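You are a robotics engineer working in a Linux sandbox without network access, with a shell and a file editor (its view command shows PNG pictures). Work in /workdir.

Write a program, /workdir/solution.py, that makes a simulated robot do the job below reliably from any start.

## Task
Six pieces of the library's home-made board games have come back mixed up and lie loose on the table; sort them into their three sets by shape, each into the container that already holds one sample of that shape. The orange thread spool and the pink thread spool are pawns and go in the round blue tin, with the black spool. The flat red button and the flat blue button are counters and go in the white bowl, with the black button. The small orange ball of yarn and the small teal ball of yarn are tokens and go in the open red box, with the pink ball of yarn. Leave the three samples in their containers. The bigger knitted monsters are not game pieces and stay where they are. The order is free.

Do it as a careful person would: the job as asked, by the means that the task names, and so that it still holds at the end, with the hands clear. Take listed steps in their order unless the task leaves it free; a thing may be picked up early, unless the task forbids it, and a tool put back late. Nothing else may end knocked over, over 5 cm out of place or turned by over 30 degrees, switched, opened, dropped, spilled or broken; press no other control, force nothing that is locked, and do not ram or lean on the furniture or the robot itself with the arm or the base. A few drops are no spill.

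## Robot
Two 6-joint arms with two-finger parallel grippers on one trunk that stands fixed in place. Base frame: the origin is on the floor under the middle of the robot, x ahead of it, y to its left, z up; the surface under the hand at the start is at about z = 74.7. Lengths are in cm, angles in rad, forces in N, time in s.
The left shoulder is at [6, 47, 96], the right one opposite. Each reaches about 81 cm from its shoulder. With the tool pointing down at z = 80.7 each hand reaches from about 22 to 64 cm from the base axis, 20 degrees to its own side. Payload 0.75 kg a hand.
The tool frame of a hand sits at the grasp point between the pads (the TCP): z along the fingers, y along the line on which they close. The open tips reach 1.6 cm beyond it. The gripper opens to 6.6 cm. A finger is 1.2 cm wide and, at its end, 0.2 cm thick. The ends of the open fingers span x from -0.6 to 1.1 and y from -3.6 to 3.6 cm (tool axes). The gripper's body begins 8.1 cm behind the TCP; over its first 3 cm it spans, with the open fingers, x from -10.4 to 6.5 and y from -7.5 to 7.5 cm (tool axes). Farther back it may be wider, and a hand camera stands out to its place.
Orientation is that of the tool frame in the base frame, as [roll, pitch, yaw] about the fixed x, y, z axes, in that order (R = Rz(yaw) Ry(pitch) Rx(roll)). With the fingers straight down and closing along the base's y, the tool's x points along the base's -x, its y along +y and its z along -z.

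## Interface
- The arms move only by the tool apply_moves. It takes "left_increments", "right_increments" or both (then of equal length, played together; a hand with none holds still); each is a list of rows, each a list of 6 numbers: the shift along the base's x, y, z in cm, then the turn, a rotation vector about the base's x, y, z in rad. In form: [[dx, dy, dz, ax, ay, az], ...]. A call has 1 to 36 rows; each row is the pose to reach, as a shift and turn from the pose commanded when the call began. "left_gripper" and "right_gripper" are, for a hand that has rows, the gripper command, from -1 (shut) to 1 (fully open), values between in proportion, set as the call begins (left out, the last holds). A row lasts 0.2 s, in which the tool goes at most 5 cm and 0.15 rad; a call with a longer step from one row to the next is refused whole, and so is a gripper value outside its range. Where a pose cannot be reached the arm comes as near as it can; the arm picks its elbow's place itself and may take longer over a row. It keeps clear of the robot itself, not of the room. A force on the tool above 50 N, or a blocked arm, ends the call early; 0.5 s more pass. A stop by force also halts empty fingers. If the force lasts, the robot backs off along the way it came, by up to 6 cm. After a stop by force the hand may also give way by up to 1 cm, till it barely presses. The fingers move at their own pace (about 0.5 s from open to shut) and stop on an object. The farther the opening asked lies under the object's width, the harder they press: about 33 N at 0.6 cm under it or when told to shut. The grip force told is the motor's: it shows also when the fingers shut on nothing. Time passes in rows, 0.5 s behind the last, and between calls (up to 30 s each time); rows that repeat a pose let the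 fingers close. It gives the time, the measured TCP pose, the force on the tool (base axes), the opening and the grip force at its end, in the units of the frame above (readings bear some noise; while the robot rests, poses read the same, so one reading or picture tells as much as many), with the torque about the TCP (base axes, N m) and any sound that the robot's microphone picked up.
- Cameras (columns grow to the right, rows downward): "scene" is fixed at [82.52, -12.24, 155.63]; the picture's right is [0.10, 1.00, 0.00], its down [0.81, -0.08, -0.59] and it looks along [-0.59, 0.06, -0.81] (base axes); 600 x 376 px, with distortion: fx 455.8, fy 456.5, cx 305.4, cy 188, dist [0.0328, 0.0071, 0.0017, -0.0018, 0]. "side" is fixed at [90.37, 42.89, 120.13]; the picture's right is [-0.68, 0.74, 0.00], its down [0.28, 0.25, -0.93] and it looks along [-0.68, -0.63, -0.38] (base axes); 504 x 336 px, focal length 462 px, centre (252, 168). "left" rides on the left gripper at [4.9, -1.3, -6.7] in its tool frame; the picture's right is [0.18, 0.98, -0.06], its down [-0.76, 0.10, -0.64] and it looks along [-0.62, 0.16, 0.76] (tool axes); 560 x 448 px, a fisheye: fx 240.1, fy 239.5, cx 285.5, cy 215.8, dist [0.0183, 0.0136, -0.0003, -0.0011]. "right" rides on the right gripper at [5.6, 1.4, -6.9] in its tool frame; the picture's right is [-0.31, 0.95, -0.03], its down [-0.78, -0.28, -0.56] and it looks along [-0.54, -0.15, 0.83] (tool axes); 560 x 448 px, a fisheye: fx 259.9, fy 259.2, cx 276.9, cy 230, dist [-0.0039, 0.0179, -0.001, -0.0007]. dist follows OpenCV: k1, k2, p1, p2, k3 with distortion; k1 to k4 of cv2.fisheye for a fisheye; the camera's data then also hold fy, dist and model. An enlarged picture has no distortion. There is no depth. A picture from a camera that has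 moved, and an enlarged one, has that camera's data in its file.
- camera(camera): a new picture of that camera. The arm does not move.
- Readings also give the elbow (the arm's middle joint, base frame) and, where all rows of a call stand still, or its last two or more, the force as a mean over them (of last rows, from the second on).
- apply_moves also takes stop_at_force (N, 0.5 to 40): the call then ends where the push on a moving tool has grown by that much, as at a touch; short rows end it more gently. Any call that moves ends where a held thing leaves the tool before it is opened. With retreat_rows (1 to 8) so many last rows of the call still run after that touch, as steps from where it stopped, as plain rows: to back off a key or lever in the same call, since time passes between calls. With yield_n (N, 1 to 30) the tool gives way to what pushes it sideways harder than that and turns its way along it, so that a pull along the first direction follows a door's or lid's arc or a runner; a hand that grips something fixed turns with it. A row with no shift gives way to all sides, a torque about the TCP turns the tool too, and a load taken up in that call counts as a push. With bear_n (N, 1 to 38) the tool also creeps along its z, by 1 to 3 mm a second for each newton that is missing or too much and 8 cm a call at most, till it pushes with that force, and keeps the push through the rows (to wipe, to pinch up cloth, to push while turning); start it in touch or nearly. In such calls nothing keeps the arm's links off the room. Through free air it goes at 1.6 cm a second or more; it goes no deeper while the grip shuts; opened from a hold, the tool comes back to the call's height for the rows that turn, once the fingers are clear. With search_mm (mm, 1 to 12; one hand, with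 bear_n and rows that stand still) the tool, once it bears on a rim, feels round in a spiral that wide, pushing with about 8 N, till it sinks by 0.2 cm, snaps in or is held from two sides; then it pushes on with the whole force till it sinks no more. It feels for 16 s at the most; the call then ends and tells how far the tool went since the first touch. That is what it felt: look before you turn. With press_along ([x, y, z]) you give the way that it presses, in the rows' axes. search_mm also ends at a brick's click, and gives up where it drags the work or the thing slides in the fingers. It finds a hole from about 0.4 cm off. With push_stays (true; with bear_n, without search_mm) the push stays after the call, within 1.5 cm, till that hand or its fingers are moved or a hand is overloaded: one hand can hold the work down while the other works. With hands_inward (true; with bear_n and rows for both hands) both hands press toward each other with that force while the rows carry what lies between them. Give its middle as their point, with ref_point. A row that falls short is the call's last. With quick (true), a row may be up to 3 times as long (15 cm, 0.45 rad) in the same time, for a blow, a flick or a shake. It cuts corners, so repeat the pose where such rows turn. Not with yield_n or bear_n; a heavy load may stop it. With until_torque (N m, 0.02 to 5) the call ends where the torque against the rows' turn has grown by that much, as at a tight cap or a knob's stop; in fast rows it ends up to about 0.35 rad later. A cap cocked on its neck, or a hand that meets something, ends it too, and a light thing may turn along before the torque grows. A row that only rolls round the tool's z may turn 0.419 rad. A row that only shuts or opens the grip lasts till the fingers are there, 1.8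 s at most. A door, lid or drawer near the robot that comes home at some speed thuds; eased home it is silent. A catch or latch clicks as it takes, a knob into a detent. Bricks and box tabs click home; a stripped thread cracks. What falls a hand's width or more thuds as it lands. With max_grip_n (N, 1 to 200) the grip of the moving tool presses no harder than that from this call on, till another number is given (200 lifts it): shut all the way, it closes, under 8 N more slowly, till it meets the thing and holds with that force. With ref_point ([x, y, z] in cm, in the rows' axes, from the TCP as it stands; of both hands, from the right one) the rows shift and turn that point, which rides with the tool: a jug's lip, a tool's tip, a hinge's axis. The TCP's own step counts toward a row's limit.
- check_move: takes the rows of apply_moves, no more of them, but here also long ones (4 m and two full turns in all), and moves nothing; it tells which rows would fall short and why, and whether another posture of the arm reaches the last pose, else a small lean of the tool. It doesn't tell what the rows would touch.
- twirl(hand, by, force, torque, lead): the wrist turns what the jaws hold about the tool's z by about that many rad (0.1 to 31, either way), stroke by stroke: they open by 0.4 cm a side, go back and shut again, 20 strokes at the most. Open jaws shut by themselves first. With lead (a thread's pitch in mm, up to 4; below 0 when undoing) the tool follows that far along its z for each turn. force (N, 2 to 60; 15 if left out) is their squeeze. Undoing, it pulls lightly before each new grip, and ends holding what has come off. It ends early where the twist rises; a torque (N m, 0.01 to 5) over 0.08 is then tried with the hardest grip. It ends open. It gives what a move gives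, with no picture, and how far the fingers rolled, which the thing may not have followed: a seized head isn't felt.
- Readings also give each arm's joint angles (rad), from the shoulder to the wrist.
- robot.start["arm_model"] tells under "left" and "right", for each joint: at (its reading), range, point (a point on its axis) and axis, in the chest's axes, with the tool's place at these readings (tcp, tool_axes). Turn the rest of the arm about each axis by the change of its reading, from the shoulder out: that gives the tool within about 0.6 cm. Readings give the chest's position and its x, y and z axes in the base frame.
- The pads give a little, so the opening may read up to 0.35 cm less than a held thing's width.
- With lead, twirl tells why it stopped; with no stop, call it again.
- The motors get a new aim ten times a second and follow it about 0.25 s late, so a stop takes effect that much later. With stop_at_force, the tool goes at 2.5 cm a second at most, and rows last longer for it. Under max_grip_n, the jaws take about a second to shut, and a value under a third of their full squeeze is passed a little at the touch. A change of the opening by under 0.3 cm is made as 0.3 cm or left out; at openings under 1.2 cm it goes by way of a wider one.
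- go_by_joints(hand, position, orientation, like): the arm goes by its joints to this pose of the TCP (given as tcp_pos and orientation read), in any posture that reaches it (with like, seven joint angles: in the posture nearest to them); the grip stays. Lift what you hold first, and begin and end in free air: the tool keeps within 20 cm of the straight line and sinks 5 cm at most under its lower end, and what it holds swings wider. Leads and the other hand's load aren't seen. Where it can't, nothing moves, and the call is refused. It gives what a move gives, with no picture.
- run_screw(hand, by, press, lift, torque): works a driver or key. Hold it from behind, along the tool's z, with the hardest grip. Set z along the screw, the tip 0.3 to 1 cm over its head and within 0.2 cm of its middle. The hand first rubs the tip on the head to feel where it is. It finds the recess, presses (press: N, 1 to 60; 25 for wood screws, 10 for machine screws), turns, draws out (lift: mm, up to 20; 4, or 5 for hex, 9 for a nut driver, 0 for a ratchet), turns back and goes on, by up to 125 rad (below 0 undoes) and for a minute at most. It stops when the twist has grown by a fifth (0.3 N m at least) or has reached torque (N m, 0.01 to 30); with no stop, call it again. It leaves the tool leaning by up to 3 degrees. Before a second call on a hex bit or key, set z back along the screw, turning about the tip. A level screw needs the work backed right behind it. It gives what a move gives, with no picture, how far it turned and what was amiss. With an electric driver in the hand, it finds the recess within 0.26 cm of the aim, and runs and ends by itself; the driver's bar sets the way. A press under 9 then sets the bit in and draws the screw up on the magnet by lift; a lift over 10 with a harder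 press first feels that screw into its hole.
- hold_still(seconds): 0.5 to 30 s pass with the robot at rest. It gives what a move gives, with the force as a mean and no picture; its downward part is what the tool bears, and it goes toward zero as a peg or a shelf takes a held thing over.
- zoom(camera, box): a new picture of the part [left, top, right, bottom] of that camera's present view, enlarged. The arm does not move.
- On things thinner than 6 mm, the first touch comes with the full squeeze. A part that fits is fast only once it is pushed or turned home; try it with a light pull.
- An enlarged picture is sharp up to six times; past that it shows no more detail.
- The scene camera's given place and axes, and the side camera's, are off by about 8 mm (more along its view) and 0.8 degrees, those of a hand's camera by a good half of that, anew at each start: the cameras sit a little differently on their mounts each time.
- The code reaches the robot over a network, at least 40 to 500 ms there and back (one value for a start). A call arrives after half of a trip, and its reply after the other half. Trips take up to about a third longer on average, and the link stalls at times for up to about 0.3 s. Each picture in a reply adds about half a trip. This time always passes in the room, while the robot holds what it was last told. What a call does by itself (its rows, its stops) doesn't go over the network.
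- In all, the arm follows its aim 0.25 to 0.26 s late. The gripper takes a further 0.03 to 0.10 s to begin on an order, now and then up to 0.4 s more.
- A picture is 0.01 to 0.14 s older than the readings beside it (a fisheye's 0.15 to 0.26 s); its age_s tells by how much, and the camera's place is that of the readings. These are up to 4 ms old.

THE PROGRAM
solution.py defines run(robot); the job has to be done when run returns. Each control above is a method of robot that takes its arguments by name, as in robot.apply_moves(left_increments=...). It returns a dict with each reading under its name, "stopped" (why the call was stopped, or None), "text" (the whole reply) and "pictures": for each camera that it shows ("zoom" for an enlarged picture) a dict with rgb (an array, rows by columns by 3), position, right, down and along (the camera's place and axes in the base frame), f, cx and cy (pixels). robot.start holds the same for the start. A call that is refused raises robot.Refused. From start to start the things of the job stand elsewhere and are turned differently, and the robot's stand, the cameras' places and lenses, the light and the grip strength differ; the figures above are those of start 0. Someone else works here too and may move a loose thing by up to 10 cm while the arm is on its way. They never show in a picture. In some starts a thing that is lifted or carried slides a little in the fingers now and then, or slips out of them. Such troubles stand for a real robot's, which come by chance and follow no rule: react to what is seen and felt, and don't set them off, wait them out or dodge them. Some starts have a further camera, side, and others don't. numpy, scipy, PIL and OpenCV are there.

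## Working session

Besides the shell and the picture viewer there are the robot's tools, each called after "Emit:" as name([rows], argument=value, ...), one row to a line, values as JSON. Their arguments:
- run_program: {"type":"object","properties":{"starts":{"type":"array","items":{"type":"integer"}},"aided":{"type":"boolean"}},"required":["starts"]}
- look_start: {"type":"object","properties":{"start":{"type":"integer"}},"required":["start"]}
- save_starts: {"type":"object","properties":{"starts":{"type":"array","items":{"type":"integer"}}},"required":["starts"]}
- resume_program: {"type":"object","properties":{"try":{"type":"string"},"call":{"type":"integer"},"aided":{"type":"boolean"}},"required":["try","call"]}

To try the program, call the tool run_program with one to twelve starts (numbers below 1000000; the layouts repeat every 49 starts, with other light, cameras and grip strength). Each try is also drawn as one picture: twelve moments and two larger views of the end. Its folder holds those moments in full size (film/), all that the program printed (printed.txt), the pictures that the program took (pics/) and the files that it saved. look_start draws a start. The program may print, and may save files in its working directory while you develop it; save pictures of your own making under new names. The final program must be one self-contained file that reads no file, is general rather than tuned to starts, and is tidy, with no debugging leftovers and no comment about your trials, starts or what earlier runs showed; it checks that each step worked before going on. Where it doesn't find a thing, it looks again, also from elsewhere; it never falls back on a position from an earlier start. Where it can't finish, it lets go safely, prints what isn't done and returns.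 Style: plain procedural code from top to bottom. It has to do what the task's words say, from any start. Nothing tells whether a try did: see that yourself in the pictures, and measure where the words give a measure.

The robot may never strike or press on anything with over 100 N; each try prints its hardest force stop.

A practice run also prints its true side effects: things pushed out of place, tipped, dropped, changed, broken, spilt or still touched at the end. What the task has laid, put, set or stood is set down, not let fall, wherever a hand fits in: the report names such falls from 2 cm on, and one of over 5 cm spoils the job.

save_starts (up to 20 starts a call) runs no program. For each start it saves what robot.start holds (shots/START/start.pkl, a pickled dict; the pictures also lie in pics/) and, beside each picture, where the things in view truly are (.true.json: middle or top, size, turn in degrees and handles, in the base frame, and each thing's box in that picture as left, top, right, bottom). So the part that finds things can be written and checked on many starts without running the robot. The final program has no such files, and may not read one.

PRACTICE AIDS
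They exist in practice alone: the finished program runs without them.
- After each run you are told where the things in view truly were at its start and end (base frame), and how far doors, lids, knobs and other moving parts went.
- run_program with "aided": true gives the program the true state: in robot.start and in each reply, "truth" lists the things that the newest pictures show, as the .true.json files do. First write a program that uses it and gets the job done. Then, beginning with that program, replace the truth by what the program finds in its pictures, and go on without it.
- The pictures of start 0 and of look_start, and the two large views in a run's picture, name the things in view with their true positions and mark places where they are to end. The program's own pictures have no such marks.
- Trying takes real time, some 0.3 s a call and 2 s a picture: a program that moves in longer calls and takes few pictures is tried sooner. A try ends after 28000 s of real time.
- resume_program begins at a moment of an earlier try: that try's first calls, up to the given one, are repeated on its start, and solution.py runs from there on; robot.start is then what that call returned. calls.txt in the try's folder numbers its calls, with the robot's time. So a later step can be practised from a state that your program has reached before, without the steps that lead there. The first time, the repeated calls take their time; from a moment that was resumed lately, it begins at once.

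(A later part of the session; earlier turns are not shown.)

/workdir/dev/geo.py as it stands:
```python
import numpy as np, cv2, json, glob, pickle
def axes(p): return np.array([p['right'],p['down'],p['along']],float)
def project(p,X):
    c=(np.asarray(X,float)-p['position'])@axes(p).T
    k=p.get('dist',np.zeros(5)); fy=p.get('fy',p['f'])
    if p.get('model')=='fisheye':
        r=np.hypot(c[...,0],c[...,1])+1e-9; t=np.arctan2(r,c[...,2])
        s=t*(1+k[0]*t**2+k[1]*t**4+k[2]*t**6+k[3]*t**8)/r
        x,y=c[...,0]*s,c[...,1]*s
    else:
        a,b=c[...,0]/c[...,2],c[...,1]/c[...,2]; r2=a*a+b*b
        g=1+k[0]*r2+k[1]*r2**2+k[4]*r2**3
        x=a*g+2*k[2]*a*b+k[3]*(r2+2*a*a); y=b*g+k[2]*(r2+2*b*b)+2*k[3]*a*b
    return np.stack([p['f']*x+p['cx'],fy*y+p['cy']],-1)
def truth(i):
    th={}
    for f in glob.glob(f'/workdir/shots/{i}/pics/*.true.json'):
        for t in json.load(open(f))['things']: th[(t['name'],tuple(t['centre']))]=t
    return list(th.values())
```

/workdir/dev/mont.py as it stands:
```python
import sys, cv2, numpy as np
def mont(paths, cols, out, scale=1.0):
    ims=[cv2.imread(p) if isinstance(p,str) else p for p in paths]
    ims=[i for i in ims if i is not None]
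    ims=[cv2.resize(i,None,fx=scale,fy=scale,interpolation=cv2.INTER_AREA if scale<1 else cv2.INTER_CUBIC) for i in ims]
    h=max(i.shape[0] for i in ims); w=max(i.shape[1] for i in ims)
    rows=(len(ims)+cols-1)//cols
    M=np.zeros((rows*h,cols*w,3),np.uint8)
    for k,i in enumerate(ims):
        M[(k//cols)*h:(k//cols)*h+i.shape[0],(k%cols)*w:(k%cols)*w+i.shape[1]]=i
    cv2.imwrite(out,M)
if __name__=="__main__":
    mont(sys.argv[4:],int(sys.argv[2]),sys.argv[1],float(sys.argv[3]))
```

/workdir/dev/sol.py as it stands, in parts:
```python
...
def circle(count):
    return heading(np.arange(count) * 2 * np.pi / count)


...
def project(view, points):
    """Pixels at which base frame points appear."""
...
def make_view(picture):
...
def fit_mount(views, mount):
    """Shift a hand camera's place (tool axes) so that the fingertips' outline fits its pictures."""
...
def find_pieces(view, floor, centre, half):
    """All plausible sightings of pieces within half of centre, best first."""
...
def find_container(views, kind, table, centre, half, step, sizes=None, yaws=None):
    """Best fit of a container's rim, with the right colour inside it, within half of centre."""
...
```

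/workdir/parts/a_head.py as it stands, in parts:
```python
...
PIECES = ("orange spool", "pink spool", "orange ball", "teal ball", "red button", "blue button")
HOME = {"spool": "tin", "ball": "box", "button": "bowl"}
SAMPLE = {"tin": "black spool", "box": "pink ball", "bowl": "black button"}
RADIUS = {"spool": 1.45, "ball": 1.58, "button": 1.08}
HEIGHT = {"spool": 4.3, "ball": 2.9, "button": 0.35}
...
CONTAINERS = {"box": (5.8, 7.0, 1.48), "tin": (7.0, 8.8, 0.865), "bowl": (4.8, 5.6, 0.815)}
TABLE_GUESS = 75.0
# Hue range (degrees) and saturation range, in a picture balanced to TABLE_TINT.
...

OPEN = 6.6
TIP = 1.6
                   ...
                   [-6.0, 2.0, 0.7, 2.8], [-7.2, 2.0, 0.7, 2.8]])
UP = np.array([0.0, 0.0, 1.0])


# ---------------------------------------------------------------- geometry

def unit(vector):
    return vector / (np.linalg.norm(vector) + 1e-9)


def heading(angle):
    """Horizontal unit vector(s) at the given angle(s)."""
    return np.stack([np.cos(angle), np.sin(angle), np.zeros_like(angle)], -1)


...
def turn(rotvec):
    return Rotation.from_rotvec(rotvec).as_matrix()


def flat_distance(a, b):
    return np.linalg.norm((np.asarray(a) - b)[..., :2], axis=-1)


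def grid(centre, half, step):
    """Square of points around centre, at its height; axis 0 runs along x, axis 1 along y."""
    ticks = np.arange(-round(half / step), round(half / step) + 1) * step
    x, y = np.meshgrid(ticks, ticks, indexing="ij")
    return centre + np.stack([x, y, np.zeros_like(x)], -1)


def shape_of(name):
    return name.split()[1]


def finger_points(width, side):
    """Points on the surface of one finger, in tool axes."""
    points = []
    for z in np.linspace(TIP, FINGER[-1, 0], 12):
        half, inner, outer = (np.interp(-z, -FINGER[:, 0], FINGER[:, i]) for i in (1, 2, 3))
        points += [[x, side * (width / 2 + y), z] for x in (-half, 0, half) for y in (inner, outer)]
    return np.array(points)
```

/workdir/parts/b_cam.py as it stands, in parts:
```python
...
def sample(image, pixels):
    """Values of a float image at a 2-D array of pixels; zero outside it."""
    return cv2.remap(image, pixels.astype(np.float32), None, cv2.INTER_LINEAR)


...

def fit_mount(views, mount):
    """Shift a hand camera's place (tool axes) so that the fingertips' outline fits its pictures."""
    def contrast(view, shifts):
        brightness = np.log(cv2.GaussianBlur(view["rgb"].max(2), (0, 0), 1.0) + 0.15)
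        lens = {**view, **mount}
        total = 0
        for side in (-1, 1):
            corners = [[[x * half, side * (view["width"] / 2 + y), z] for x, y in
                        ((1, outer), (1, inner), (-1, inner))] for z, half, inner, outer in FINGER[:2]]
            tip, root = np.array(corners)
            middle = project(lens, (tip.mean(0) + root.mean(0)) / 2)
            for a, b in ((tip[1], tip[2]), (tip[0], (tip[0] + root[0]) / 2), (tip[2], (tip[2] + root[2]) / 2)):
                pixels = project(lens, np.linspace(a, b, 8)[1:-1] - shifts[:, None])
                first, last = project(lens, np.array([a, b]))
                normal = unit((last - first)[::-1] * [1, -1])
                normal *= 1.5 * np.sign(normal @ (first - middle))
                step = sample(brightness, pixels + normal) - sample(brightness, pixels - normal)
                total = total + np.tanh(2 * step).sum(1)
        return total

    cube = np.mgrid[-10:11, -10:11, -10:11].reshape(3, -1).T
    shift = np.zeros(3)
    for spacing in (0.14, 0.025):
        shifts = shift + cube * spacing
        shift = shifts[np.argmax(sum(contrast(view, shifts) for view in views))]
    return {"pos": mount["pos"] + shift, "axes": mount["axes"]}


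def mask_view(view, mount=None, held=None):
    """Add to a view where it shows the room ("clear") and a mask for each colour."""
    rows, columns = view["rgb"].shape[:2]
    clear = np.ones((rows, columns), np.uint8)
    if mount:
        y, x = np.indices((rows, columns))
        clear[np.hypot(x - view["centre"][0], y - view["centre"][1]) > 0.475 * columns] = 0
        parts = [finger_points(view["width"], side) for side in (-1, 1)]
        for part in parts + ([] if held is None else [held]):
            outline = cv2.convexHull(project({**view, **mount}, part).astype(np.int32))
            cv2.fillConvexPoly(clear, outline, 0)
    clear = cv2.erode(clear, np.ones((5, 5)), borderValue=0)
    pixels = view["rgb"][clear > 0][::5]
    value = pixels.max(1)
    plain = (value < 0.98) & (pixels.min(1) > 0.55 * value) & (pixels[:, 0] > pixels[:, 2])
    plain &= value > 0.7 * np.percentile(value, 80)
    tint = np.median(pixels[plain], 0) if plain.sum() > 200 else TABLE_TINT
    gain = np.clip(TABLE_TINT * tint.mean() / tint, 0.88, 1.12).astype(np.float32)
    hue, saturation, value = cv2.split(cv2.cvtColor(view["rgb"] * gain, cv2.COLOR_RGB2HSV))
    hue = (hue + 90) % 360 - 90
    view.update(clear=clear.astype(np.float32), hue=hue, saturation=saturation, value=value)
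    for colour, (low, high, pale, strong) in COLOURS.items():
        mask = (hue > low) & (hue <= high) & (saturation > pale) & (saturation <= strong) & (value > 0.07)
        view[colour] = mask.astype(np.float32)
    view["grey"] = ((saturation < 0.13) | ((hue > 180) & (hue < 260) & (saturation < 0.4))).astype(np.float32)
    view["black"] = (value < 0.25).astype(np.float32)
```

View /workdir/dev/m1.png

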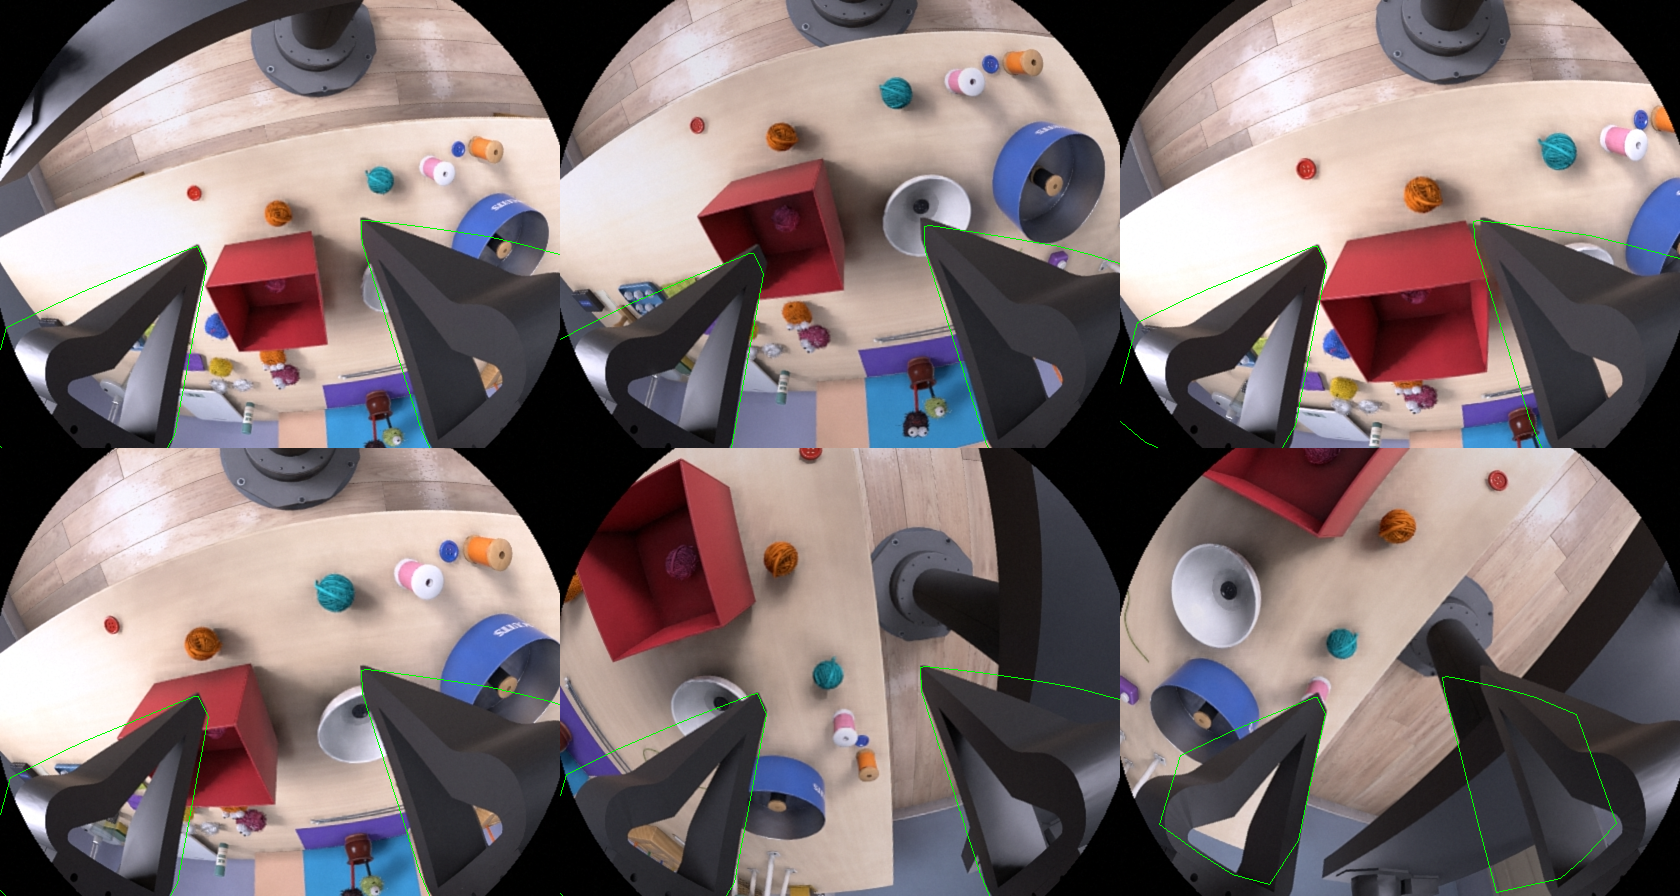

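```bash
cd /workdir; cat > dev/t_fing.py <<'E'
import sys,time; sys.path.insert(0,'/workdir/dev')
from data import *
from mont import mont
import sol
from scipy import ndimage as ndi
np.set_printoptions(precision=2,suppress=True,linewidth=200)
sets=[]
for run in sorted(glob.glob('runs/004_start*')):
    L=pickle.load(open(run+'/log.pkl','rb'))
    for hand in('left','right'):
        V=[]
        for k,(tag,h,r,_) in enumerate(L):
            if tag!='pic' or h!=hand: continue
            v=sol.make_view(r['pictures'][h]); m=L[k-1][2]; P=np.array(m[h+'_tcp_pos']); R=Rot.from_euler('xyz',m[h+'_orientation']).as_matrix(); v['width']=m[h+'_width']; V.append(v)
        if not V: continue
        m0={'pos':(v['pos']-P)@R,'axes':v['axes']@R}
        b=np.sort([v['rgb'].max(2) for v in V],0)[-2]; mk=b>0.55
        sd=(ndi.distance_transform_edt(mk)-ndi.distance_transform_edt(~mk)); sd=(sd-0.5*np.sign(sd)).astype(np.float32)
        sets.append((v,m0,sd,sol.fit_mount(V,m0)['pos']-m0['pos'],b))
def pts(s,side,w):
    hw,th,xp,xm,inn,out=s
    tip=np.array([[hw,w+th,1.6],[hw,w,1.6],[-hw,w,1.6]]); root=np.array([[xp,w+out,-2.5],[xp,w+inn,-2.5],[xm,w+inn,-2.5]])
    return np.concatenate([np.linspace(tip[1],tip[2],8)[1:-1],np.linspace(tip[0],tip[0]*.3+root[0]*.7,12)[1:],np.linspace(tip[2],root[2],12)[1:]])*[1,side,1]
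s0=np.array([.52,.2,1.47,-2.05,.4,2.3])
def f(x):
    r=[(x[:6]-s0)/0.3]
    for i,(v,m0,sd,_,_) in enumerate(sets):
        d=x[6+3*i:9+3*i]; P=np.concatenate([pts(x[:6],s,3.3) for s in(-1,1)])
        U=sol.project({**v,**m0},P-d); r+=[ndi.map_coordinates(sd,U.T[::-1],order=1)]
    return np.concatenate(r)
r=least_squares(f,np.r_[s0,np.concatenate([s[3] for s in sets])],loss='soft_l1',diff_step=None)
print(r.x[:6],r.x[6:].reshape(-1,3),np.abs(r.fun).mean())
ims=[]
for i,(v,m0,sd,_,b) in enumerate(sets):
    im=cv2.cvtColor((b*255).astype(np.uint8),cv2.COLOR_GRAY2BGR)
    for u in sol.project({**v,**m0},np.concatenate([pts(r.x[:6],s,3.3) for s in(-1,1)])-r.x[6+3*i:9+3*i]): cv2.circle(im,tuple(np.round(u).astype(int)),1,(0,0,255))
    ims.append(im[130:360])
mont(ims,3,'dev/m1.png')
E
python3 dev/t_fing.py
```

```text
[ 0.47  0.38  1.24 -2.06  0.48  2.36] [[-0.36  0.12  0.81]
 [-0.6   0.05  0.46]
 [-0.56 -0.72  0.33]
 [-0.33 -0.22  0.2 ]
 [-0.17 -0.37  0.51]] 0.3227928990547871
```

```bash
cd /workdir; python3 - <<'E'
import re
a=open('parts/a_head.py').read()
i=a.index('OPEN = 6.6'); j=a.index('# ---------------------------------------------------------------- geometry')
a=a[:i]+'''# The hand frame has the tool's axes, and its origin midway between the fingertips.
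TIP = np.array([0.35, 0.0, 1.6])
OPEN = 6.6
# Sections of a finger: z, least and greatest x, inner and outer y beyond half the opening.
FINGER = np.array([[0.0, -0.5, 0.5, 0.0, 0.3], [-4.1, -2.05, 1.3, 0.45, 2.35], [-4.9, -2.35, 1.5, 0.5, 2.6],
                   [-6.4, -2.95, 2.6, 0.6, 2.8], [-7.6, -2.3, 1.9, 0.7, 2.8], [-8.8, -2.3, 1.9, 0.7, 2.8]])
UP = np.array([0.0, 0.0, 1.0])


'''+a[j:]
i=a.index('def finger_points')
a=a[:i]+'''def orientation(yaw, lean):
    """Hand with level jaws, its camera away from the heading yaw and its tips leaning toward it."""
    return turn([0, 0, yaw]) @ turn([0, -lean, 0]) @ np.diag([-1.0, 1.0, -1.0])


def finger_points(width, side):
    """Points on the surface of one finger, in the hand frame."""
    points = []
    for z in np.linspace(0, FINGER[-1, 0], 12):
        low, high, inner, outer = (np.interp(-z, -FINGER[:, 0], column) for column in FINGER.T[1:])
        points += [[x, side * (width / 2 + y), z] for x in (low, 0, high) for y in (inner, outer)]
    return np.array(points)


E'''[:-1]
open('parts/a_head.py','w').write(a)
b=open('parts/b_cam.py').read()
i=b.index('def fit_mount'); j=b.index('def mask_view')
b=b[:i]+'''def fit_mount(views, mount):
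    """Shift a hand camera's place in the hand frame till the fingertips' outline fits its pictures."""
    brightness = np.log(np.max([view["rgb"].max(2) for view in views], 0) + 0.15)
    lens = {**views[0], **mount}
    cube = np.mgrid[-12:13, -12:13, -12:13].reshape(3, -1).T
    shift = np.zeros(3)
    for spacing, blur in ((0.13, 2.0), (0.025, 0.8)):
        image = cv2.GaussianBlur(brightness, (0, 0), blur)
        shifts = shift + cube * spacing
        contrast = 0
        for side in (-1, 1):
            tip, root = np.array([[[x, side * (lens["width"] / 2 + y), z]
                                   for x, y in ((high, outer), (high, inner), (low, inner))]
                                  for z, low, high, inner, outer in FINGER[:2]])
            halfway = (tip + root) / 2
            for a, b in ((tip[1], tip[2]), (tip[0], halfway[0]), (tip[2], halfway[2])):
                first, last, middle = project(lens, np.array([a, b, halfway.mean(0)]))
                normal = unit((last - first)[::-1] * [1, -1])
                normal *= 1.5 * np.sign(normal @ (first - middle))
                pixels = project(lens, np.linspace(a, b, 10)[1:-1] - shifts[:, None])
                contrast += np.tanh(sample(image, pixels + normal) - sample(image, pixels - normal)).sum(1)
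        shift = shifts[np.argmax(contrast)]
    return {"pos": mount["pos"] + shift, "axes": mount["axes"]}


'''+b[j:]
open('parts/b_cam.py','w').write(b)
E
cat > parts/d_arm.py <<'E'
# ---------------------------------------------------------------- arms

def make_arm(start, hand):
    """What is known of an arm. "error" holds its joints' offsets and a shift of its base."""
    model = start["arm_model"][hand]
    points = np.array(model["point"]) + start["chest position"]
    tcp = np.array(model["tcp"]) + start["chest position"]
    shoulder, elbow, wrist = points[[1, 3, 5]]
    pos, rot = read_pose(start, hand)
    view = make_view(start["pictures"][hand])
    mount = {"pos": (view["pos"] - pos) @ rot, "axes": view["axes"] @ rot}
    forward = (elbow - shoulder) @ unit((wrist - shoulder) * [1, 1, 0])
    upper_tilt = np.arctan2(forward, elbow[2] - shoulder[2])
    return {"hand": hand, "axes": np.array(model["axis"]), "points": points, "angles": np.array(model["at"]),
            "shoulder": shoulder, "upper": np.linalg.norm(elbow - shoulder), "fore": np.linalg.norm(wrist - elbow),
            "wrist": -TIP - UP * np.linalg.norm(tcp - wrist),
            "tilt limit": upper_tilt + model["range"][1][1] - model["at"][1],
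            "given mount": mount, "mount": mount, "error": np.zeros(9), "load": None}


def read_pose(reading, hand):
    rot = Rotation.from_euler("xyz", reading[hand + "_orientation"]).as_matrix()
    return np.array(reading[hand + "_tcp_pos"]) + rot @ TIP, rot


def jacobian(arm, reading):
    """How each entry of the arm's error shifts and turns the hand in the posture that was read."""
    tip = read_pose(reading, arm["hand"])[0]
    rot, shift, rows = np.eye(3), np.zeros(3), []
    for axis, point, angle in zip(arm["axes"], arm["points"], reading[arm["hand"] + "_joint angles"] - arm["angles"]):
        if axis.any():
            rows.append(np.append(np.cross(rot @ axis, tip - rot @ point - shift), rot @ axis))
            joint = turn(axis * angle)
            rot, shift = rot @ joint, shift + rot @ (point - joint @ point)
    return np.vstack([rows, np.eye(3, 6)])


def pose(world, arm):
    """Best estimate of where the hand truly is."""
    pos, rot = read_pose(world["reading"], arm["hand"])
    error = arm["error"] @ jacobian(arm, world["reading"])
    return pos + error[:3], turn(error[3:]) @ rot


def jaw_width(world, arm):
    return world["reading"][arm["hand"] + "_width"]


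def bearing(arm, pos):
    return np.arctan2(pos[1] - arm["shoulder"][1], pos[0] - arm["shoulder"][0])


def reach_margin(arm, pos, rot):
    """Roughly how many cm the arm has to spare at one or many poses; negative if out of reach."""
    wrist = pos + rot @ arm["wrist"] - arm["shoulder"] - arm["error"][6:]
    out, length = np.hypot(wrist[..., 0], wrist[..., 1]), np.linalg.norm(wrist, axis=-1)
    cosine = (arm["upper"] ** 2 + length ** 2 - arm["fore"] ** 2) / (2 * arm["upper"] * length)
    tilt = np.arctan2(out, wrist[..., 2]) - np.arccos(np.clip(cosine, -1, 1))
    elbow = np.stack([np.sin(tilt) * wrist[..., 0] / out, np.sin(tilt) * wrist[..., 1] / out, np.cos(tilt)], -1)
    bend = np.arccos(np.clip(((wrist - arm["upper"] * elbow) * rot[..., 2]).sum(-1) / arm["fore"], -1, 1))
    return np.min([arm["upper"] + arm["fore"] - 1.3 - length, 15 * (arm["tilt limit"] - 0.03 - tilt),
                   15 * (2.1 - bend), 15 * (bend - 0.3), out - 16], 0)


def leaned_into_reach(arm, pos, rot):
    """The orientation, with the tips leaning away from the shoulder as far as the reach demands."""
    axis = heading(bearing(arm, pos) - np.pi / 2)
    options = turn(np.outer(np.arange(0, 0.9, 0.02), axis)) @ rot
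    margins = reach_margin(arm, pos, options)
    return options[np.argmax(np.minimum(margins, 0))]


def move(world, arm, path, width=None, step=3.0, rest=1):
    """Lead the hand through the poses of path; width sets the jaws. True if nothing stopped it."""
    hand = arm["hand"]
    read_pos, read_rot = read_pose(world["reading"], hand)
    true_pos, true_rot = pose(world, arm)
    rows = [(read_pos - read_rot @ TIP, read_rot)]
    for pos, rot in path:
        rot = read_rot @ true_rot.T @ rot
        last_tcp, last_rot = rows[-1]
        shift = pos + read_pos - true_pos - rot @ TIP - last_tcp
        rotvec = Rotation.from_matrix(rot @ last_rot.T).as_rotvec()
        count = int(max(np.linalg.norm(shift) / step, np.linalg.norm(rotvec) / 0.14)) + 1
        rows += [(last_tcp + shift * part, turn(rotvec * part) @ last_rot) for part in np.arange(1, count + 1) / count]
    rows += rows[-1:] * rest
    for first in range(0, len(rows) - 1, 36):
        tcp, rot = rows[first]
        order = {hand + "_increments": [np.append(p - tcp, Rotation.from_matrix(r @ rot.T).as_rotvec()).tolist()
                                        for p, r in rows[first + 1:first + 37]]}
        if width is not None:
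            order[hand + "_gripper"] = float(np.clip(2 * width / OPEN - 1, -1, 1))
        world["reading"] = world["robot"].apply_moves(**order)
        if world["reading"]["stopped"]:
            return False
    return True


def shift_hand(world, arm, shift, **options):
    pos, rot = pose(world, arm)
    return move(world, arm, [(pos + shift, rot)], **options)


def set_jaws(world, arm, width):
    return move(world, arm, [], width=width, rest=4)


def settle(world, arm, pos, rot, tolerance=0.2):
    """Go straight to a nearby pose and correct for the joints' lag. True if the hand got there."""
    for _ in range(3):
        if not move(world, arm, [(pos, rot)], step=1.5):
            return False
        miss = pose(world, arm)[0] - pos
        if np.linalg.norm(miss * [1, 1, 0.6]) < tolerance:
            break
    return np.linalg.norm(miss) < 1.2


def touch_down(world, arm, depth):
    """Lower the hand in short steps till it is held up, then ease off. True if it touched."""
    start, rot = pose(world, arm)
    stalled = 0
    for _ in range(int(depth / 0.2) + 3):
        before, push = pose(world, arm)[0], world["reading"][arm["hand"] + "_force"][2]
        if start[2] - before[2] > depth or not move(world, arm, [(np.append(start[:2], before[2] - 0.3), rot)]):
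            return False
        sunk = before[2] - pose(world, arm)[0][2]
        stalled = stalled + 1 if sunk < 0.12 else 0
        if stalled > 1 or (stalled and world["reading"][arm["hand"] + "_force"][2] > push + 3):
            return shift_hand(world, arm, UP * 0.25 * stalled, rest=0)
    return False


# ---------------------------------------------------------------- clearance

def hand_points(arm, width):
    """Points on the underside of the hand: fingers, rail, housing and camera."""
    def plate(xs, ys, z):
        return [[x, y, z] for x in xs for y in ys]

    x, y, z = arm["mount"]["pos"]
    return np.vstack([finger_points(width, -1), finger_points(width, 1),
                      plate((-2.4, 0, 2.0), np.linspace(-7.5, 7.5, 11), -8.8),
                      plate((-3.8, 3.0), np.linspace(-7.5, 7.5, 7), -11.2),
                      plate(np.linspace(-10.8, -4, 6), (-2.4, 0, 2.4), -11.0),
                      plate((x - 0.7, x + 0.7), (y - 0.9, y + 0.9), z + 0.3),
                      plate((2.5, x + 1.5), (y - 0.9, y + 0.9), z - 1.0)])


def piece_points(piece):
    """Points on the underside of a piece, from its middle."""
    shape = shape_of(piece["name"])
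    ring = RADIUS[shape] * circle(12)
    if piece["axis"] is not None:
        along, across = heading(piece["axis"]), heading(piece["axis"] + np.pi / 2)
        end = ring[:, :1] * across + ring[:, 1:2] * UP
        return np.vstack([end + side * along * HEIGHT[shape] / 2 for side in (-1, 1)])
    if shape == "ball":
        return np.vstack([ring, 0.7 * (ring - UP * HEIGHT[shape] / 2), -UP * HEIGHT[shape] / 2])
    return np.vstack([ring + side * UP * HEIGHT[shape] / 2 for side in (-1, 1)])


def outside(container, points):
    """How far points lie outside a container's rim, seen from above."""
    local = (points - container["pos"]) @ turn(UP * container["yaw"])[:, :2]
    if container["kind"] != "box":
        return np.linalg.norm(local, axis=-1) - container["size"]
    beyond = np.abs(local) - container["size"]
    return np.linalg.norm(np.maximum(beyond, 0), axis=-1) + np.minimum(beyond.max(-1), 0)


def container_at(world, pos):
    return next((kind for kind, container in world["containers"].items() if outside(container, pos) < -0.5), None)


def obstacles(world, points, ignore=None, within=None):
    """For each thing, the points' horizontal distance from it and the height of its top."""
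    for kind, container in world["containers"].items():
        top, away = world["table"] + container["height"], outside(container, points)
        if kind == within:
            away = -away - 0.2
            if kind == "bowl":
                away = away - 0.22 * np.maximum(top - points[..., 2], 0) ** 2
        yield away, top
    for name, piece in world["pieces"].items():
        if name != ignore:
            shape = shape_of(name)
            lying = piece["axis"] is not None
            radius, half = (2.5, RADIUS[shape]) if lying else (RADIUS[shape], HEIGHT[shape] / 2)
            yield flat_distance(points, piece["pos"]) - radius, piece["pos"][2] + half


def clearance(world, points, ignore=None, within=None):
    """Least distance from each set of points to the things; it holds for a descent from above, too."""
    gaps = []
    for away, top in obstacles(world, points, ignore, within):
        above = points[..., 2] - top
        gap = np.hypot(np.maximum(away, 0), np.maximum(above, 0)) + np.minimum(np.maximum(away, above), 0)
        gaps.append(gap.min(-1))
    return np.min(gaps, 0)


def safe_height(world, arm, pos, rot):
    """Height of the fingertips at which the hand and its load pass over everything near pos."""
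    points = hand_points(arm, OPEN)
    if arm["load"] is not None:
        points = np.vstack([hand_points(arm, jaw_width(world, arm)), arm["load"]])
    points = points @ rot.T
    height = world["table"] + (7.0 if arm["load"] is None else 2.5) - points[:, 2].min()
    for away, top in obstacles(world, points + pos):
        height = max(height, np.max((top + 1.8 - points[:, 2])[away < 2.5], initial=0))
    return height


def route(world, start, end):
    """Points along a short way from start to end that passes round, not over, other containers."""
    others = [container for container in world["containers"].values()
              if min(outside(container, start), outside(container, end)) > 0]
    across = unit(np.cross(end - start, UP))
    best, least = None, np.inf
    for part in (0.5, 0.25, 0.75):
        for offset in (0, 3, -3, 6, -6, 9, -9, 12, -12):
            via = start + (end - start) * part + across * offset
            way = np.vstack([np.linspace(a, b, int(flat_distance(a, b) / 2.5) + 2)[1:]
                             for a, b in ((start, via), (via, end))])
            cost = flat_distance(start, via) + flat_distance(via, end)
            cost += sum(3 * np.clip(2.5 - outside(container, way), 0, 3).sum() for container in others)
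            if cost < least - 0.01:
                best, least = way, cost
    return best


def travel(world, arm, pos, yaw, lean, width=None):
    """Rise clear of things, cross over to pos and come down on it. True if nothing stopped the hand."""
    start, rot = pose(world, arm)
    ahead = bearing(arm, start)
    start_yaw = ahead + (np.arctan2(-rot[0, 1], rot[1, 1]) - ahead + np.pi) % (2 * np.pi) - np.pi
    start_lean = np.arcsin(rot[:, 2] @ heading(start_yaw))
    if arm["load"] is None:
        way = np.linspace(start, pos, int(max(flat_distance(start, pos) / 3.3, abs(yaw - start_yaw) / 0.25)) + 2)
    else:
        way = np.vstack([start, route(world, start, pos)])
        way[1:-1, 2] = 0
    parts = np.linspace(0, 1, len(way))
    rots = [orientation(start_yaw + (yaw - start_yaw) * part, start_lean + (lean - start_lean) * part) for part in parts]
    rots[0] = rot
    heights = [safe_height(world, arm, point, rot) + 1.5 for point, rot in zip(way, rots)]
    heights = np.maximum(ndimage.maximum_filter1d(heights, 3), way[:, 2])
    heights[-2:] = np.maximum(heights[-2:], pos[2] + 2)
    way[:, 2] = heights
    path = [(point, leaned_into_reach(arm, point, rot)) for point, rot in zip(way, rots)]
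    if not move(world, arm, path[:1], step=2.0, rest=0) if heights[0] > start[2] + 3 else False:
        return False
    return (move(world, arm, path, width, step=4.0 if arm["load"] is None else 3.0, rest=0)
            and move(world, arm, [(pos, leaned_into_reach(arm, pos, rots[-1]))], step=2.0, rest=2))


def park(world, arm):
    """Put the hand high up in front of its own shoulder."""
    pos = np.append(arm["shoulder"][:2] + [27, 0], world["table"] + 27)
    if np.linalg.norm(pose(world, arm)[0] - pos) > 8:
        travel(world, arm, pos, 0.0, 0.0)


def make_room(world, arm):
    for other in world["arms"]:
        if other is not arm:
            park(world, other)


E
cat > parts/e_look.py <<'E'
# ---------------------------------------------------------------- looking

def placed(view, error, mount=None):
    """The view with its camera's pose corrected for the error of its arm, or of its fixed stand."""
    pos, rot = view["read pose"]
    error = error @ view["jacobian"]
    pos, rot = pos + error[:3], turn(error[3:]) @ rot
    if mount is None:
        return {**view, "pos": pos, "axes": rot.T}
    return {**view, "pos": pos + rot @ mount["pos"], "axes": mount["axes"] @ rot.T}


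def corrected(world, view):
    """The view under the present calibration, with its masks."""
    arm = view["arm"]
    if arm is None:
        view = placed(view, world["fixed"][view["camera"]])
        mask_view(view)
    else:
        view = placed(view, arm["error"], arm["mount"])
        mask_view(view, arm["mount"], arm["load"])
    return view


def take_view(world, camera, picture=None):
    view = make_view(picture or world["robot"].camera(camera=camera)["pictures"][camera])
    arm = next((arm for arm in world["arms"] if arm["hand"] == camera), None)
    view.update({"camera": camera, "arm": arm, "read pose": (view["pos"], view["axes"].T), "jacobian": np.eye(6)})
    if arm:
        rot = view["axes"].T @ arm["given mount"]["axes"]
        view.update({"read pose": (view["pos"] - rot @ arm["given mount"]["pos"], rot),
                     "jacobian": jacobian(arm, world["reading"]), "width": jaw_width(world, arm)})
    return corrected(world, view)


def view_from_above(world, arm, target, distance, swing=0.0):
    """Move the hand so that its camera has a free view of target, and take a picture."""
    yaw, lean = bearing(arm, target) + swing, 0.1
    target = np.append(target[:2], world["table"])
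    target = target - heading(bearing(arm, target)) * max(flat_distance(target, arm["shoulder"]) - 62, 0)
    pos = target - orientation(yaw, lean) @ (arm["mount"]["pos"] + distance * unit(np.array([-0.2, 0, 1])))
    make_room(world, arm)
    travel(world, arm, pos, yaw, lean, OPEN)
    return take_view(world, arm["hand"])


def agreed_sightings(sightings, spread):
    """For each name, the group of (view, sighting) pairs that agree best on its place."""
    groups = {}
    for name in {seen["name"] for _, seen in sightings}:
        same = [pair for pair in sightings if pair[1]["name"] == name]
        options = [[pair for pair in same if flat_distance(pair[1]["pos"], seen["pos"]) < spread
                    and (pair[1]["axis"] is None) == (seen["axis"] is None)] for _, seen in same]
        groups[name] = max(options, key=lambda group: sum((seen["score"] - 0.5) ** 2 for _, seen in group))
    return groups


def calibrate(world, views, centre, spread):
    """Fit the arms' and cameras' errors and the table's height so that all views agree on the pieces."""
    sightings = [(view, seen) for view in views for seen in find_pieces(view, world["table"], centre, 42)
                 if seen["axis"] is None and seen["score"] > 0.65]
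    groups = sorted(agreed_sightings(sightings, spread).items())
    marks = np.array([np.median([seen["mark"] for _, seen in group], 0) - UP * world["table"] for _, group in groups])
    observed = []
    for view in views:
        pairs = [(index, project(view, seen["mark"])) for index, (_, group) in enumerate(groups)
                 for other, seen in group if other is view]
        if pairs:
            observed.append((view, [index for index, _ in pairs], np.array([pixel for _, pixel in pairs])))
    if not observed:
        return
    doubt = {"table": [2.0],
             "marks": np.ravel([[10, 10, 0.05 * HEIGHT[shape_of(name)]] for name, _ in groups])}
    for camera in world["fixed"]:
        doubt[camera] = [0.9] * 3 + [0.012] * 3
    for arm in world["arms"]:
        doubt[arm["hand"]] = [0.014] * 3 + [0.06] * 3 + [1.0] * 3 + [0.008] * 3
    ends = np.cumsum([len(sigmas) for sigmas in doubt.values()])
    scale = np.concatenate(list(doubt.values()))

    def unpack(x):
        return dict(zip(doubt, np.split(x * scale, ends)))

    def mount_of(arm, values):
        rot = turn(values[arm["hand"]][9:])
        return {"pos": rot @ arm["fitted mount"]["pos"], "axes": arm["fitted mount"]["axes"] @ rot.T}

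    def residuals(x):
        values = unpack(x)
        points = marks + values["marks"].reshape(-1, 3) + UP * (TABLE_GUESS + values["table"])
        misses = []
        for view, indices, pixels in observed:
            mount = view["arm"] and mount_of(view["arm"], values)
            misses.append((project(placed(view, values[view["camera"]][:9], mount), points[indices]) - pixels).ravel())
        misses = np.concatenate(misses) / 0.7
        return np.append(misses / (1 + (misses / 2) ** 2) ** 0.3, x)

    values = unpack(least_squares(residuals, np.zeros(len(scale)), max_nfev=60).x)
    world["table"] = TABLE_GUESS + values["table"][0]
    for camera in world["fixed"]:
        world["fixed"][camera] = values[camera]
    for arm in world["arms"]:
        arm.update(error=values[arm["hand"]][:9], mount=mount_of(arm, values))


def locate_container(world, kind, views, centre, half):
    """Find a container within half of centre and note it, with what lies in it. True if it was seen."""
    old = world["containers"].get(kind)
    rough = find_container(views, kind, world["table"], centre, half, 0.4, old and [old["size"]])
    if rough["score"] < (0.2 if old and flat_distance(rough["pos"], old["pos"]) < 1.5 else 0.33):
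        return False
    sizes = [old["size"]] if old else rough["size"] + np.linspace(-0.3, 0.3, 7)
    yaws = rough["yaw"] + np.linspace(-0.08, 0.08, 9) if kind == "box" else None
    new = find_container(views, kind, world["table"], rough["pos"], 0.75, 0.15, sizes, yaws)
    if old:
        for piece in world["pieces"].values():
            if container_at(world, piece["pos"]) == kind:
                piece["pos"] = piece["pos"] + new["pos"] - old["pos"]
    else:
        name = SAMPLE[kind]
        middle = new["pos"] + UP * (FLOOR[kind] + HEIGHT[shape_of(name)] / 2)
        world["pieces"][name] = {"name": name, "pos": middle, "axis": None}
    world["containers"][kind] = new
    return True


def survey(world):
    """Find the work in the first pictures, then look it over with the hands and calibrate on it."""
    views = [take_view(world, camera, picture) for camera, picture in world["robot"].start["pictures"].items()]
    ahead = np.mean([arm["shoulder"] for arm in world["arms"]], 0) + [45, 0, 0]
    places = [max((find_container([view], kind, world["table"], ahead, 100, 0.6) for view in views),
                  key=lambda fit: fit["score"])["pos"] for kind in ("box", "tin")]
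    centre = world["centre"] = np.mean(places, 0)
    sightings = [(view, seen) for view in views for seen in find_pieces(view, world["table"], centre, 32)
                 if seen["axis"] is None and seen["name"] in PIECES]
    places += [group[0][1]["pos"] for _, group in sorted(agreed_sightings(sightings, 6).items())]
    world["arms"] = [arm for arm in world["arms"] if flat_distance(places, arm["shoulder"]).min() < 68]
    views = []
    for arm in world["arms"]:
        near = [place for place in places if flat_distance(place, arm["shoulder"]) < 68]
        near.sort(key=lambda place: flat_distance(place, arm["shoulder"]))
        stations = [0.75 * near[round(index)] + 0.25 * np.mean(near, 0) for index in np.linspace(0, len(near) - 1, 6)]
        own = [view_from_above(world, arm, station, distance, swing) for station, distance, swing
               in zip(stations, (33, 24, 33, 26, 34, 26), (0.0, 0.5, -0.5, 0.0, 0.4, -0.3))]
        arm["mount"] = arm["fitted mount"] = fit_mount(own, arm["given mount"])
        views += own
        park(world, arm)
    views += [take_view(world, camera) for camera in world["fixed"]]
    for spread in (7.0, 1.5):
        calibrate(world, [corrected(world, view) for view in views], centre, spread)
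    views = [corrected(world, view) for view in views]
    for kind in CONTAINERS:
        locate_container(world, kind, views, centre, 35)
    sightings = [(view, seen) for view in views for seen in find_pieces(view, world["table"], centre, 42)]
    for name, group in agreed_sightings(sightings, 1.5).items():
        best = max((seen for _, seen in group), key=lambda seen: seen["score"])
        if name in PIECES and (len(group) > 1 or best["score"] > 0.7):
            world["pieces"][name] = {**best, "pos": np.median([seen["pos"] for _, seen in group], 0)}
    world["on table"] = np.array([piece["pos"][:2] for piece in world["pieces"].values()], np.float32)


def note_pieces(world, view, centre, floor=0.0):
    """Update the pieces' places from a hand's view near centre; returns the names that it shows."""
    shown = set()
    for seen in find_pieces(view, world["table"] + floor, centre, 15):
        name, known = seen["name"], world["pieces"].get(seen["name"])
        if name in shown or name == world["held"]:
            continue
        stayed = known and flat_distance(seen["pos"], known["pos"]) < 2 and (seen["axis"] is None) == (known["axis"] is None)
        taken = any(other["name"] != name and other["name"].split()[0] == name.split()[0]
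                    and flat_distance(other["pos"], seen["pos"]) < 2 for other in world["pieces"].values())
        around = project(view, seen["pos"] + np.array([2.2 * circle(12), 1.5 * circle(12) + 3 * UP]))
        whole = sample(view["clear"], around).min() > 0.5 and unit(view["pos"] - seen["pos"])[2] > 0.65
        if stayed or (name in PIECES and seen["score"] > 0.72 and not taken and (whole or seen["axis"] is None)):
            world["pieces"][name] = seen
            shown.add(name)
    return shown


def nearest_arm(world, pos):
    return min(world["arms"], key=lambda arm: flat_distance(pos, arm["shoulder"]))


def search_stations(world, last):
    """Places to look at for a lost thing: where it was last, round there, then all over the work."""
    stations = [last, last, *(last + 11 * circle(4)), *(world["centre"] + 24 * circle(8))]
    return [(nearest_arm(world, station), station, (0.0, 0.9, -0.5)[index % 3])
            for index, station in enumerate(stations)
            if 24 < flat_distance(station, nearest_arm(world, station)["shoulder"]) < 78]


def search_piece(world, name, last):
    """Look for a piece from several places. True if it was found."""
    world["pieces"].pop(name, None)
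    for arm, station, swing in search_stations(world, last):
        if name in note_pieces(world, view_from_above(world, arm, station, 25, swing), station):
            return True
    return False


def search_container(world, kind):
    """Look for a container from several places. True if it was found."""
    last = world["containers"][kind]["pos"] if kind in world["containers"] else world["centre"]
    return any(locate_container(world, kind, [view_from_above(world, arm, station, 33, swing)], station, 20)
               for arm, station, swing in search_stations(world, last))


E
cat > parts/f_plan.py <<'E'
# ---------------------------------------------------------------- planning

def best_pose(arm, gaps, positions, rots, yaws, enough):
    """Index and worth of the candidate pose with the best mix of clearance, reach and ease."""
    reach = np.minimum(reach_margin(arm, positions, rots), reach_margin(arm, positions + 4 * UP, rots))
    swing = np.abs(yaws - bearing(arm, positions.T))
    worth = np.minimum(gaps, enough) + 0.05 * np.minimum(gaps, 3) - 0.1 * swing - 0.15 * np.clip(2 - reach, 0, 2)
    worth[(reach < 0) | (swing > MAX_SWING)] = -np.inf
    index = np.argmax(worth)
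    return index, worth[index]


def plan_grasp(world, arm, piece, lean):
    """Best grasp of a piece with the given lean."""
    shape = shape_of(piece["name"])
    if piece["axis"] is None:
        yaws = bearing(arm, piece["pos"]) + np.linspace(-MAX_SWING, MAX_SWING, 37)
    else:
        yaws = piece["axis"] + np.pi * np.arange(-2, 2)
    rots = np.array([orientation(yaw, lean) for yaw in yaws])
    raised = piece["pos"][2] - world["table"] - 1.0 if shape == "spool" and piece["axis"] is None else 0.0
    positions = piece["pos"] + UP * raised + rots[:, :, 2] * GRIP_DEPTH[shape]
    plans = []
    for spare in (2.4, 1.6, 1.0):
        width = 2 * RADIUS[shape] + spare
        points = np.vstack([hand_points(arm, width)] + [finger_points(width - spare, side) for side in (-1, 1)])
        gaps = clearance(world, positions[:, None] + points @ rots.transpose(0, 2, 1), piece["name"],
                         container_at(world, piece["pos"]))
        index, worth = best_pose(arm, gaps, positions, rots, yaws, 0.4 + spare / 2)
        plans.append({"pos": positions[index], "rot": rots[index], "yaw": yaws[index], "lean": lean,
                      "width": width, "gap": gaps[index], "worth": worth - LEAN_COST[shape] * lean})
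    return max(plans, key=lambda plan: plan["worth"])


def plan_release(world, arm, piece, grasp, goal):
    """Best pose in which to let a grasped piece go; goal is a container's kind or a point on the table."""
    shape = shape_of(piece["name"])
    kind = goal if isinstance(goal, str) else None
    centre = world["containers"][kind]["pos"] if kind else goal
    middle = (piece["pos"] - grasp["pos"]) @ grasp["rot"]
    load = middle + piece_points(piece) @ grasp["rot"]
    width = 2 * RADIUS[shape] + (0.7 if kind == "box" else 1.0 if kind else 2.0)
    floor = world["table"] + FLOOR.get(kind, 0.0)
    around = world
    spots = np.zeros((1, 3))
    if kind == "bowl":
        inside = [name for name, other in world["pieces"].items() if container_at(world, other["pos"]) == kind]
        floor += HEIGHT["button"] * len(inside)
        around = {**world, "pieces": {name: other for name, other in world["pieces"].items()
                                      if shape_of(name) != "button"}}
    elif kind:
        spots = np.array([[side * out, across, 0] for side in (1, -1) for out in np.arange(3.0, 5.1, 0.25)
                          for across in (0, -1, 1)])
    turns = (world["containers"][kind]["yaw"] if kind else 0) + np.arange(-24, 19) * np.pi / 12
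    plans = []
    for lean in LEANS:
        if abs(lean - grasp["lean"]) > (LEAN_CHANGE[shape] if kind or shape == "ball" else 0):
            continue
        yaws = np.repeat(turns, len(spots))
        rots = np.repeat([orientation(yaw, lean) for yaw in turns], len(spots), 0)
        positions = centre + np.vstack([spots @ turn(UP * yaw).T for yaw in turns]) - rots @ middle
        lowest = (rots[0] @ middle)[2] - HEIGHT[shape] / 2 if shape == "ball" else (load @ rots[0].T)[:, 2].min()
        hand, body = hand_points(arm, width) @ rots.transpose(0, 2, 1), load @ rots.transpose(0, 2, 1)
        for drop in (0.3, 0.7, 1.1, 1.5) if kind == "box" or piece["axis"] is not None else (0.3,):
            positions[:, 2] = floor + drop - lowest
            gaps = np.minimum(clearance(around, positions[:, None] + hand, piece["name"], kind),
                              clearance(around, positions[:, None] + body, piece["name"], kind) + 0.2)
            index, worth = best_pose(arm, gaps, positions, rots, yaws, 1.3)
            plans.append({"pos": positions[index].copy(), "rot": rots[index], "yaw": yaws[index], "lean": lean,
                          "width": width, "gap": gaps[index], "middle": middle, "load": load, "drop": drop,
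                          "worth": worth - 0.15 * lean - 0.1 * drop ** 2})
    return max(plans, key=lambda plan: plan["worth"])


def plan_transfer(world, arm, piece, goal):
    """Best grasp and release for one arm to bring a piece to goal, or None if it is out of reach."""
    shape = shape_of(piece["name"])
    grasps = [plan_grasp(world, arm, piece, lean) for lean in LEANS if lean <= GRASP_LEAN[shape]]
    grasps = sorted((grasp for grasp in grasps if grasp["worth"] > -np.inf), key=lambda grasp: -grasp["worth"])
    plans = []
    for grasp in grasps[:1] if shape == "ball" else grasps:
        release = plan_release(world, arm, piece, grasp, goal)
        worth = min(grasp["worth"], release["worth"]) + 0.2 * (grasp["worth"] + release["worth"])
        if worth > -np.inf:
            plans.append({"arm": arm, "name": piece["name"], "goal": goal, "grasp": grasp, "release": release,
                          "worth": worth, "gap": min(grasp["gap"], release["gap"])})
    return max(plans, key=lambda plan: plan["worth"], default=None)


def free_spot(world, name, arms):
    """A free place on the table, among the work, that the given arms reach well."""
    spots = grid(np.append(world["centre"][:2], world["table"]), 35, 1.0).reshape(-1, 3)
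    area = cv2.convexHull(world["on table"])
    depth = np.array([cv2.pointPolygonTest(area, (x, y), True) for x, y, _ in spots])
    room = np.min([away - 0.35 * (top - world["table"]) for away, top in obstacles(world, spots, name)], 0)
    far = np.max([flat_distance(spots, arm["shoulder"]) for arm in arms], 0)
    worth = np.minimum(room, 4.5) - 0.4 * np.maximum(far - 56, 0) + 0.3 * np.minimum(depth, 4) - 100 * (depth < -0.5)
    return spots[np.argmax(worth)]


def plan_piece(world, name):
    """The next transfer of a piece: straight home, or else to where the other arm can take it."""
    piece, home = world["pieces"][name], HOME[shape_of(name)]
    plans = [plan_transfer(world, arm, piece, home) for arm in world["arms"]]
    direct = max(filter(None, plans), key=lambda plan: plan["worth"], default=None)
    if direct and (direct["release"]["gap"] > 0.4 or name in world["relayed"]):
        return direct
    spot = free_spot(world, name, world["arms"])
    plans = [plan_transfer(world, arm, piece, spot) for arm in world["arms"]]
    return max(filter(None, plans), key=lambda plan: plan["worth"], default=direct)


E
cat > parts/g_act.py <<'E'
# ---------------------------------------------------------------- picking and placing

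def holding(world, arm):
    return jaw_width(world, arm) > 0.2


def pick(world, plan):
    """Take a piece under visual control; returns the plan as carried out, or None if it isn't held."""
    arm, name = plan["arm"], plan["name"]
    shape = shape_of(name)
    make_room(world, arm)
    grasp, expected = plan["grasp"], world["pieces"][name]
    offset = grasp["pos"] - expected["pos"]
    floor = FLOOR.get(container_at(world, expected["pos"]), 0.0)
    hover = grasp["pos"] + 6.5 * UP
    hover[2] = max(hover[2], safe_height(world, arm, hover, grasp["rot"]))
    travel(world, arm, hover, grasp["yaw"], grasp["lean"], grasp["width"])
    for above in (3.0, 1.2, None) if shape == "button" else (3.0, None):
        if name not in note_pieces(world, take_view(world, arm["hand"]), expected["pos"], floor):
            search_piece(world, name, expected["pos"])
            return None
        piece = world["pieces"][name]
        if flat_distance(piece["pos"], expected["pos"]) > 1.5 or (piece["axis"] is None) != (expected["axis"] is None):
            return None
        target = piece["pos"] + offset
        if above and not settle(world, arm, target + above * UP, grasp["rot"], 0.4):
            return None
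    if not settle(world, arm, target + (0.6 * UP if shape == "button" else 0), grasp["rot"]):
        return None
    if shape == "button":
        touch_down(world, arm, 1.8)
    set_jaws(world, arm, 0.0)
    if jaw_width(world, arm) < RADIUS[shape]:
        set_jaws(world, arm, grasp["width"])
        return None
    world["held"], arm["load"] = name, plan["release"]["load"]
    return {**plan, "piece": world["pieces"].pop(name), "grasp": {**grasp, "pos": target}}


def bring_over(world, plan):
    """Carry the held piece over its goal and check the goal's place; returns the release, or None."""
    arm, goal = plan["arm"], plan["goal"]
    release = plan_release(world, arm, plan["piece"], plan["grasp"], goal)
    for attempt in range(5):
        if release["worth"] == -np.inf:
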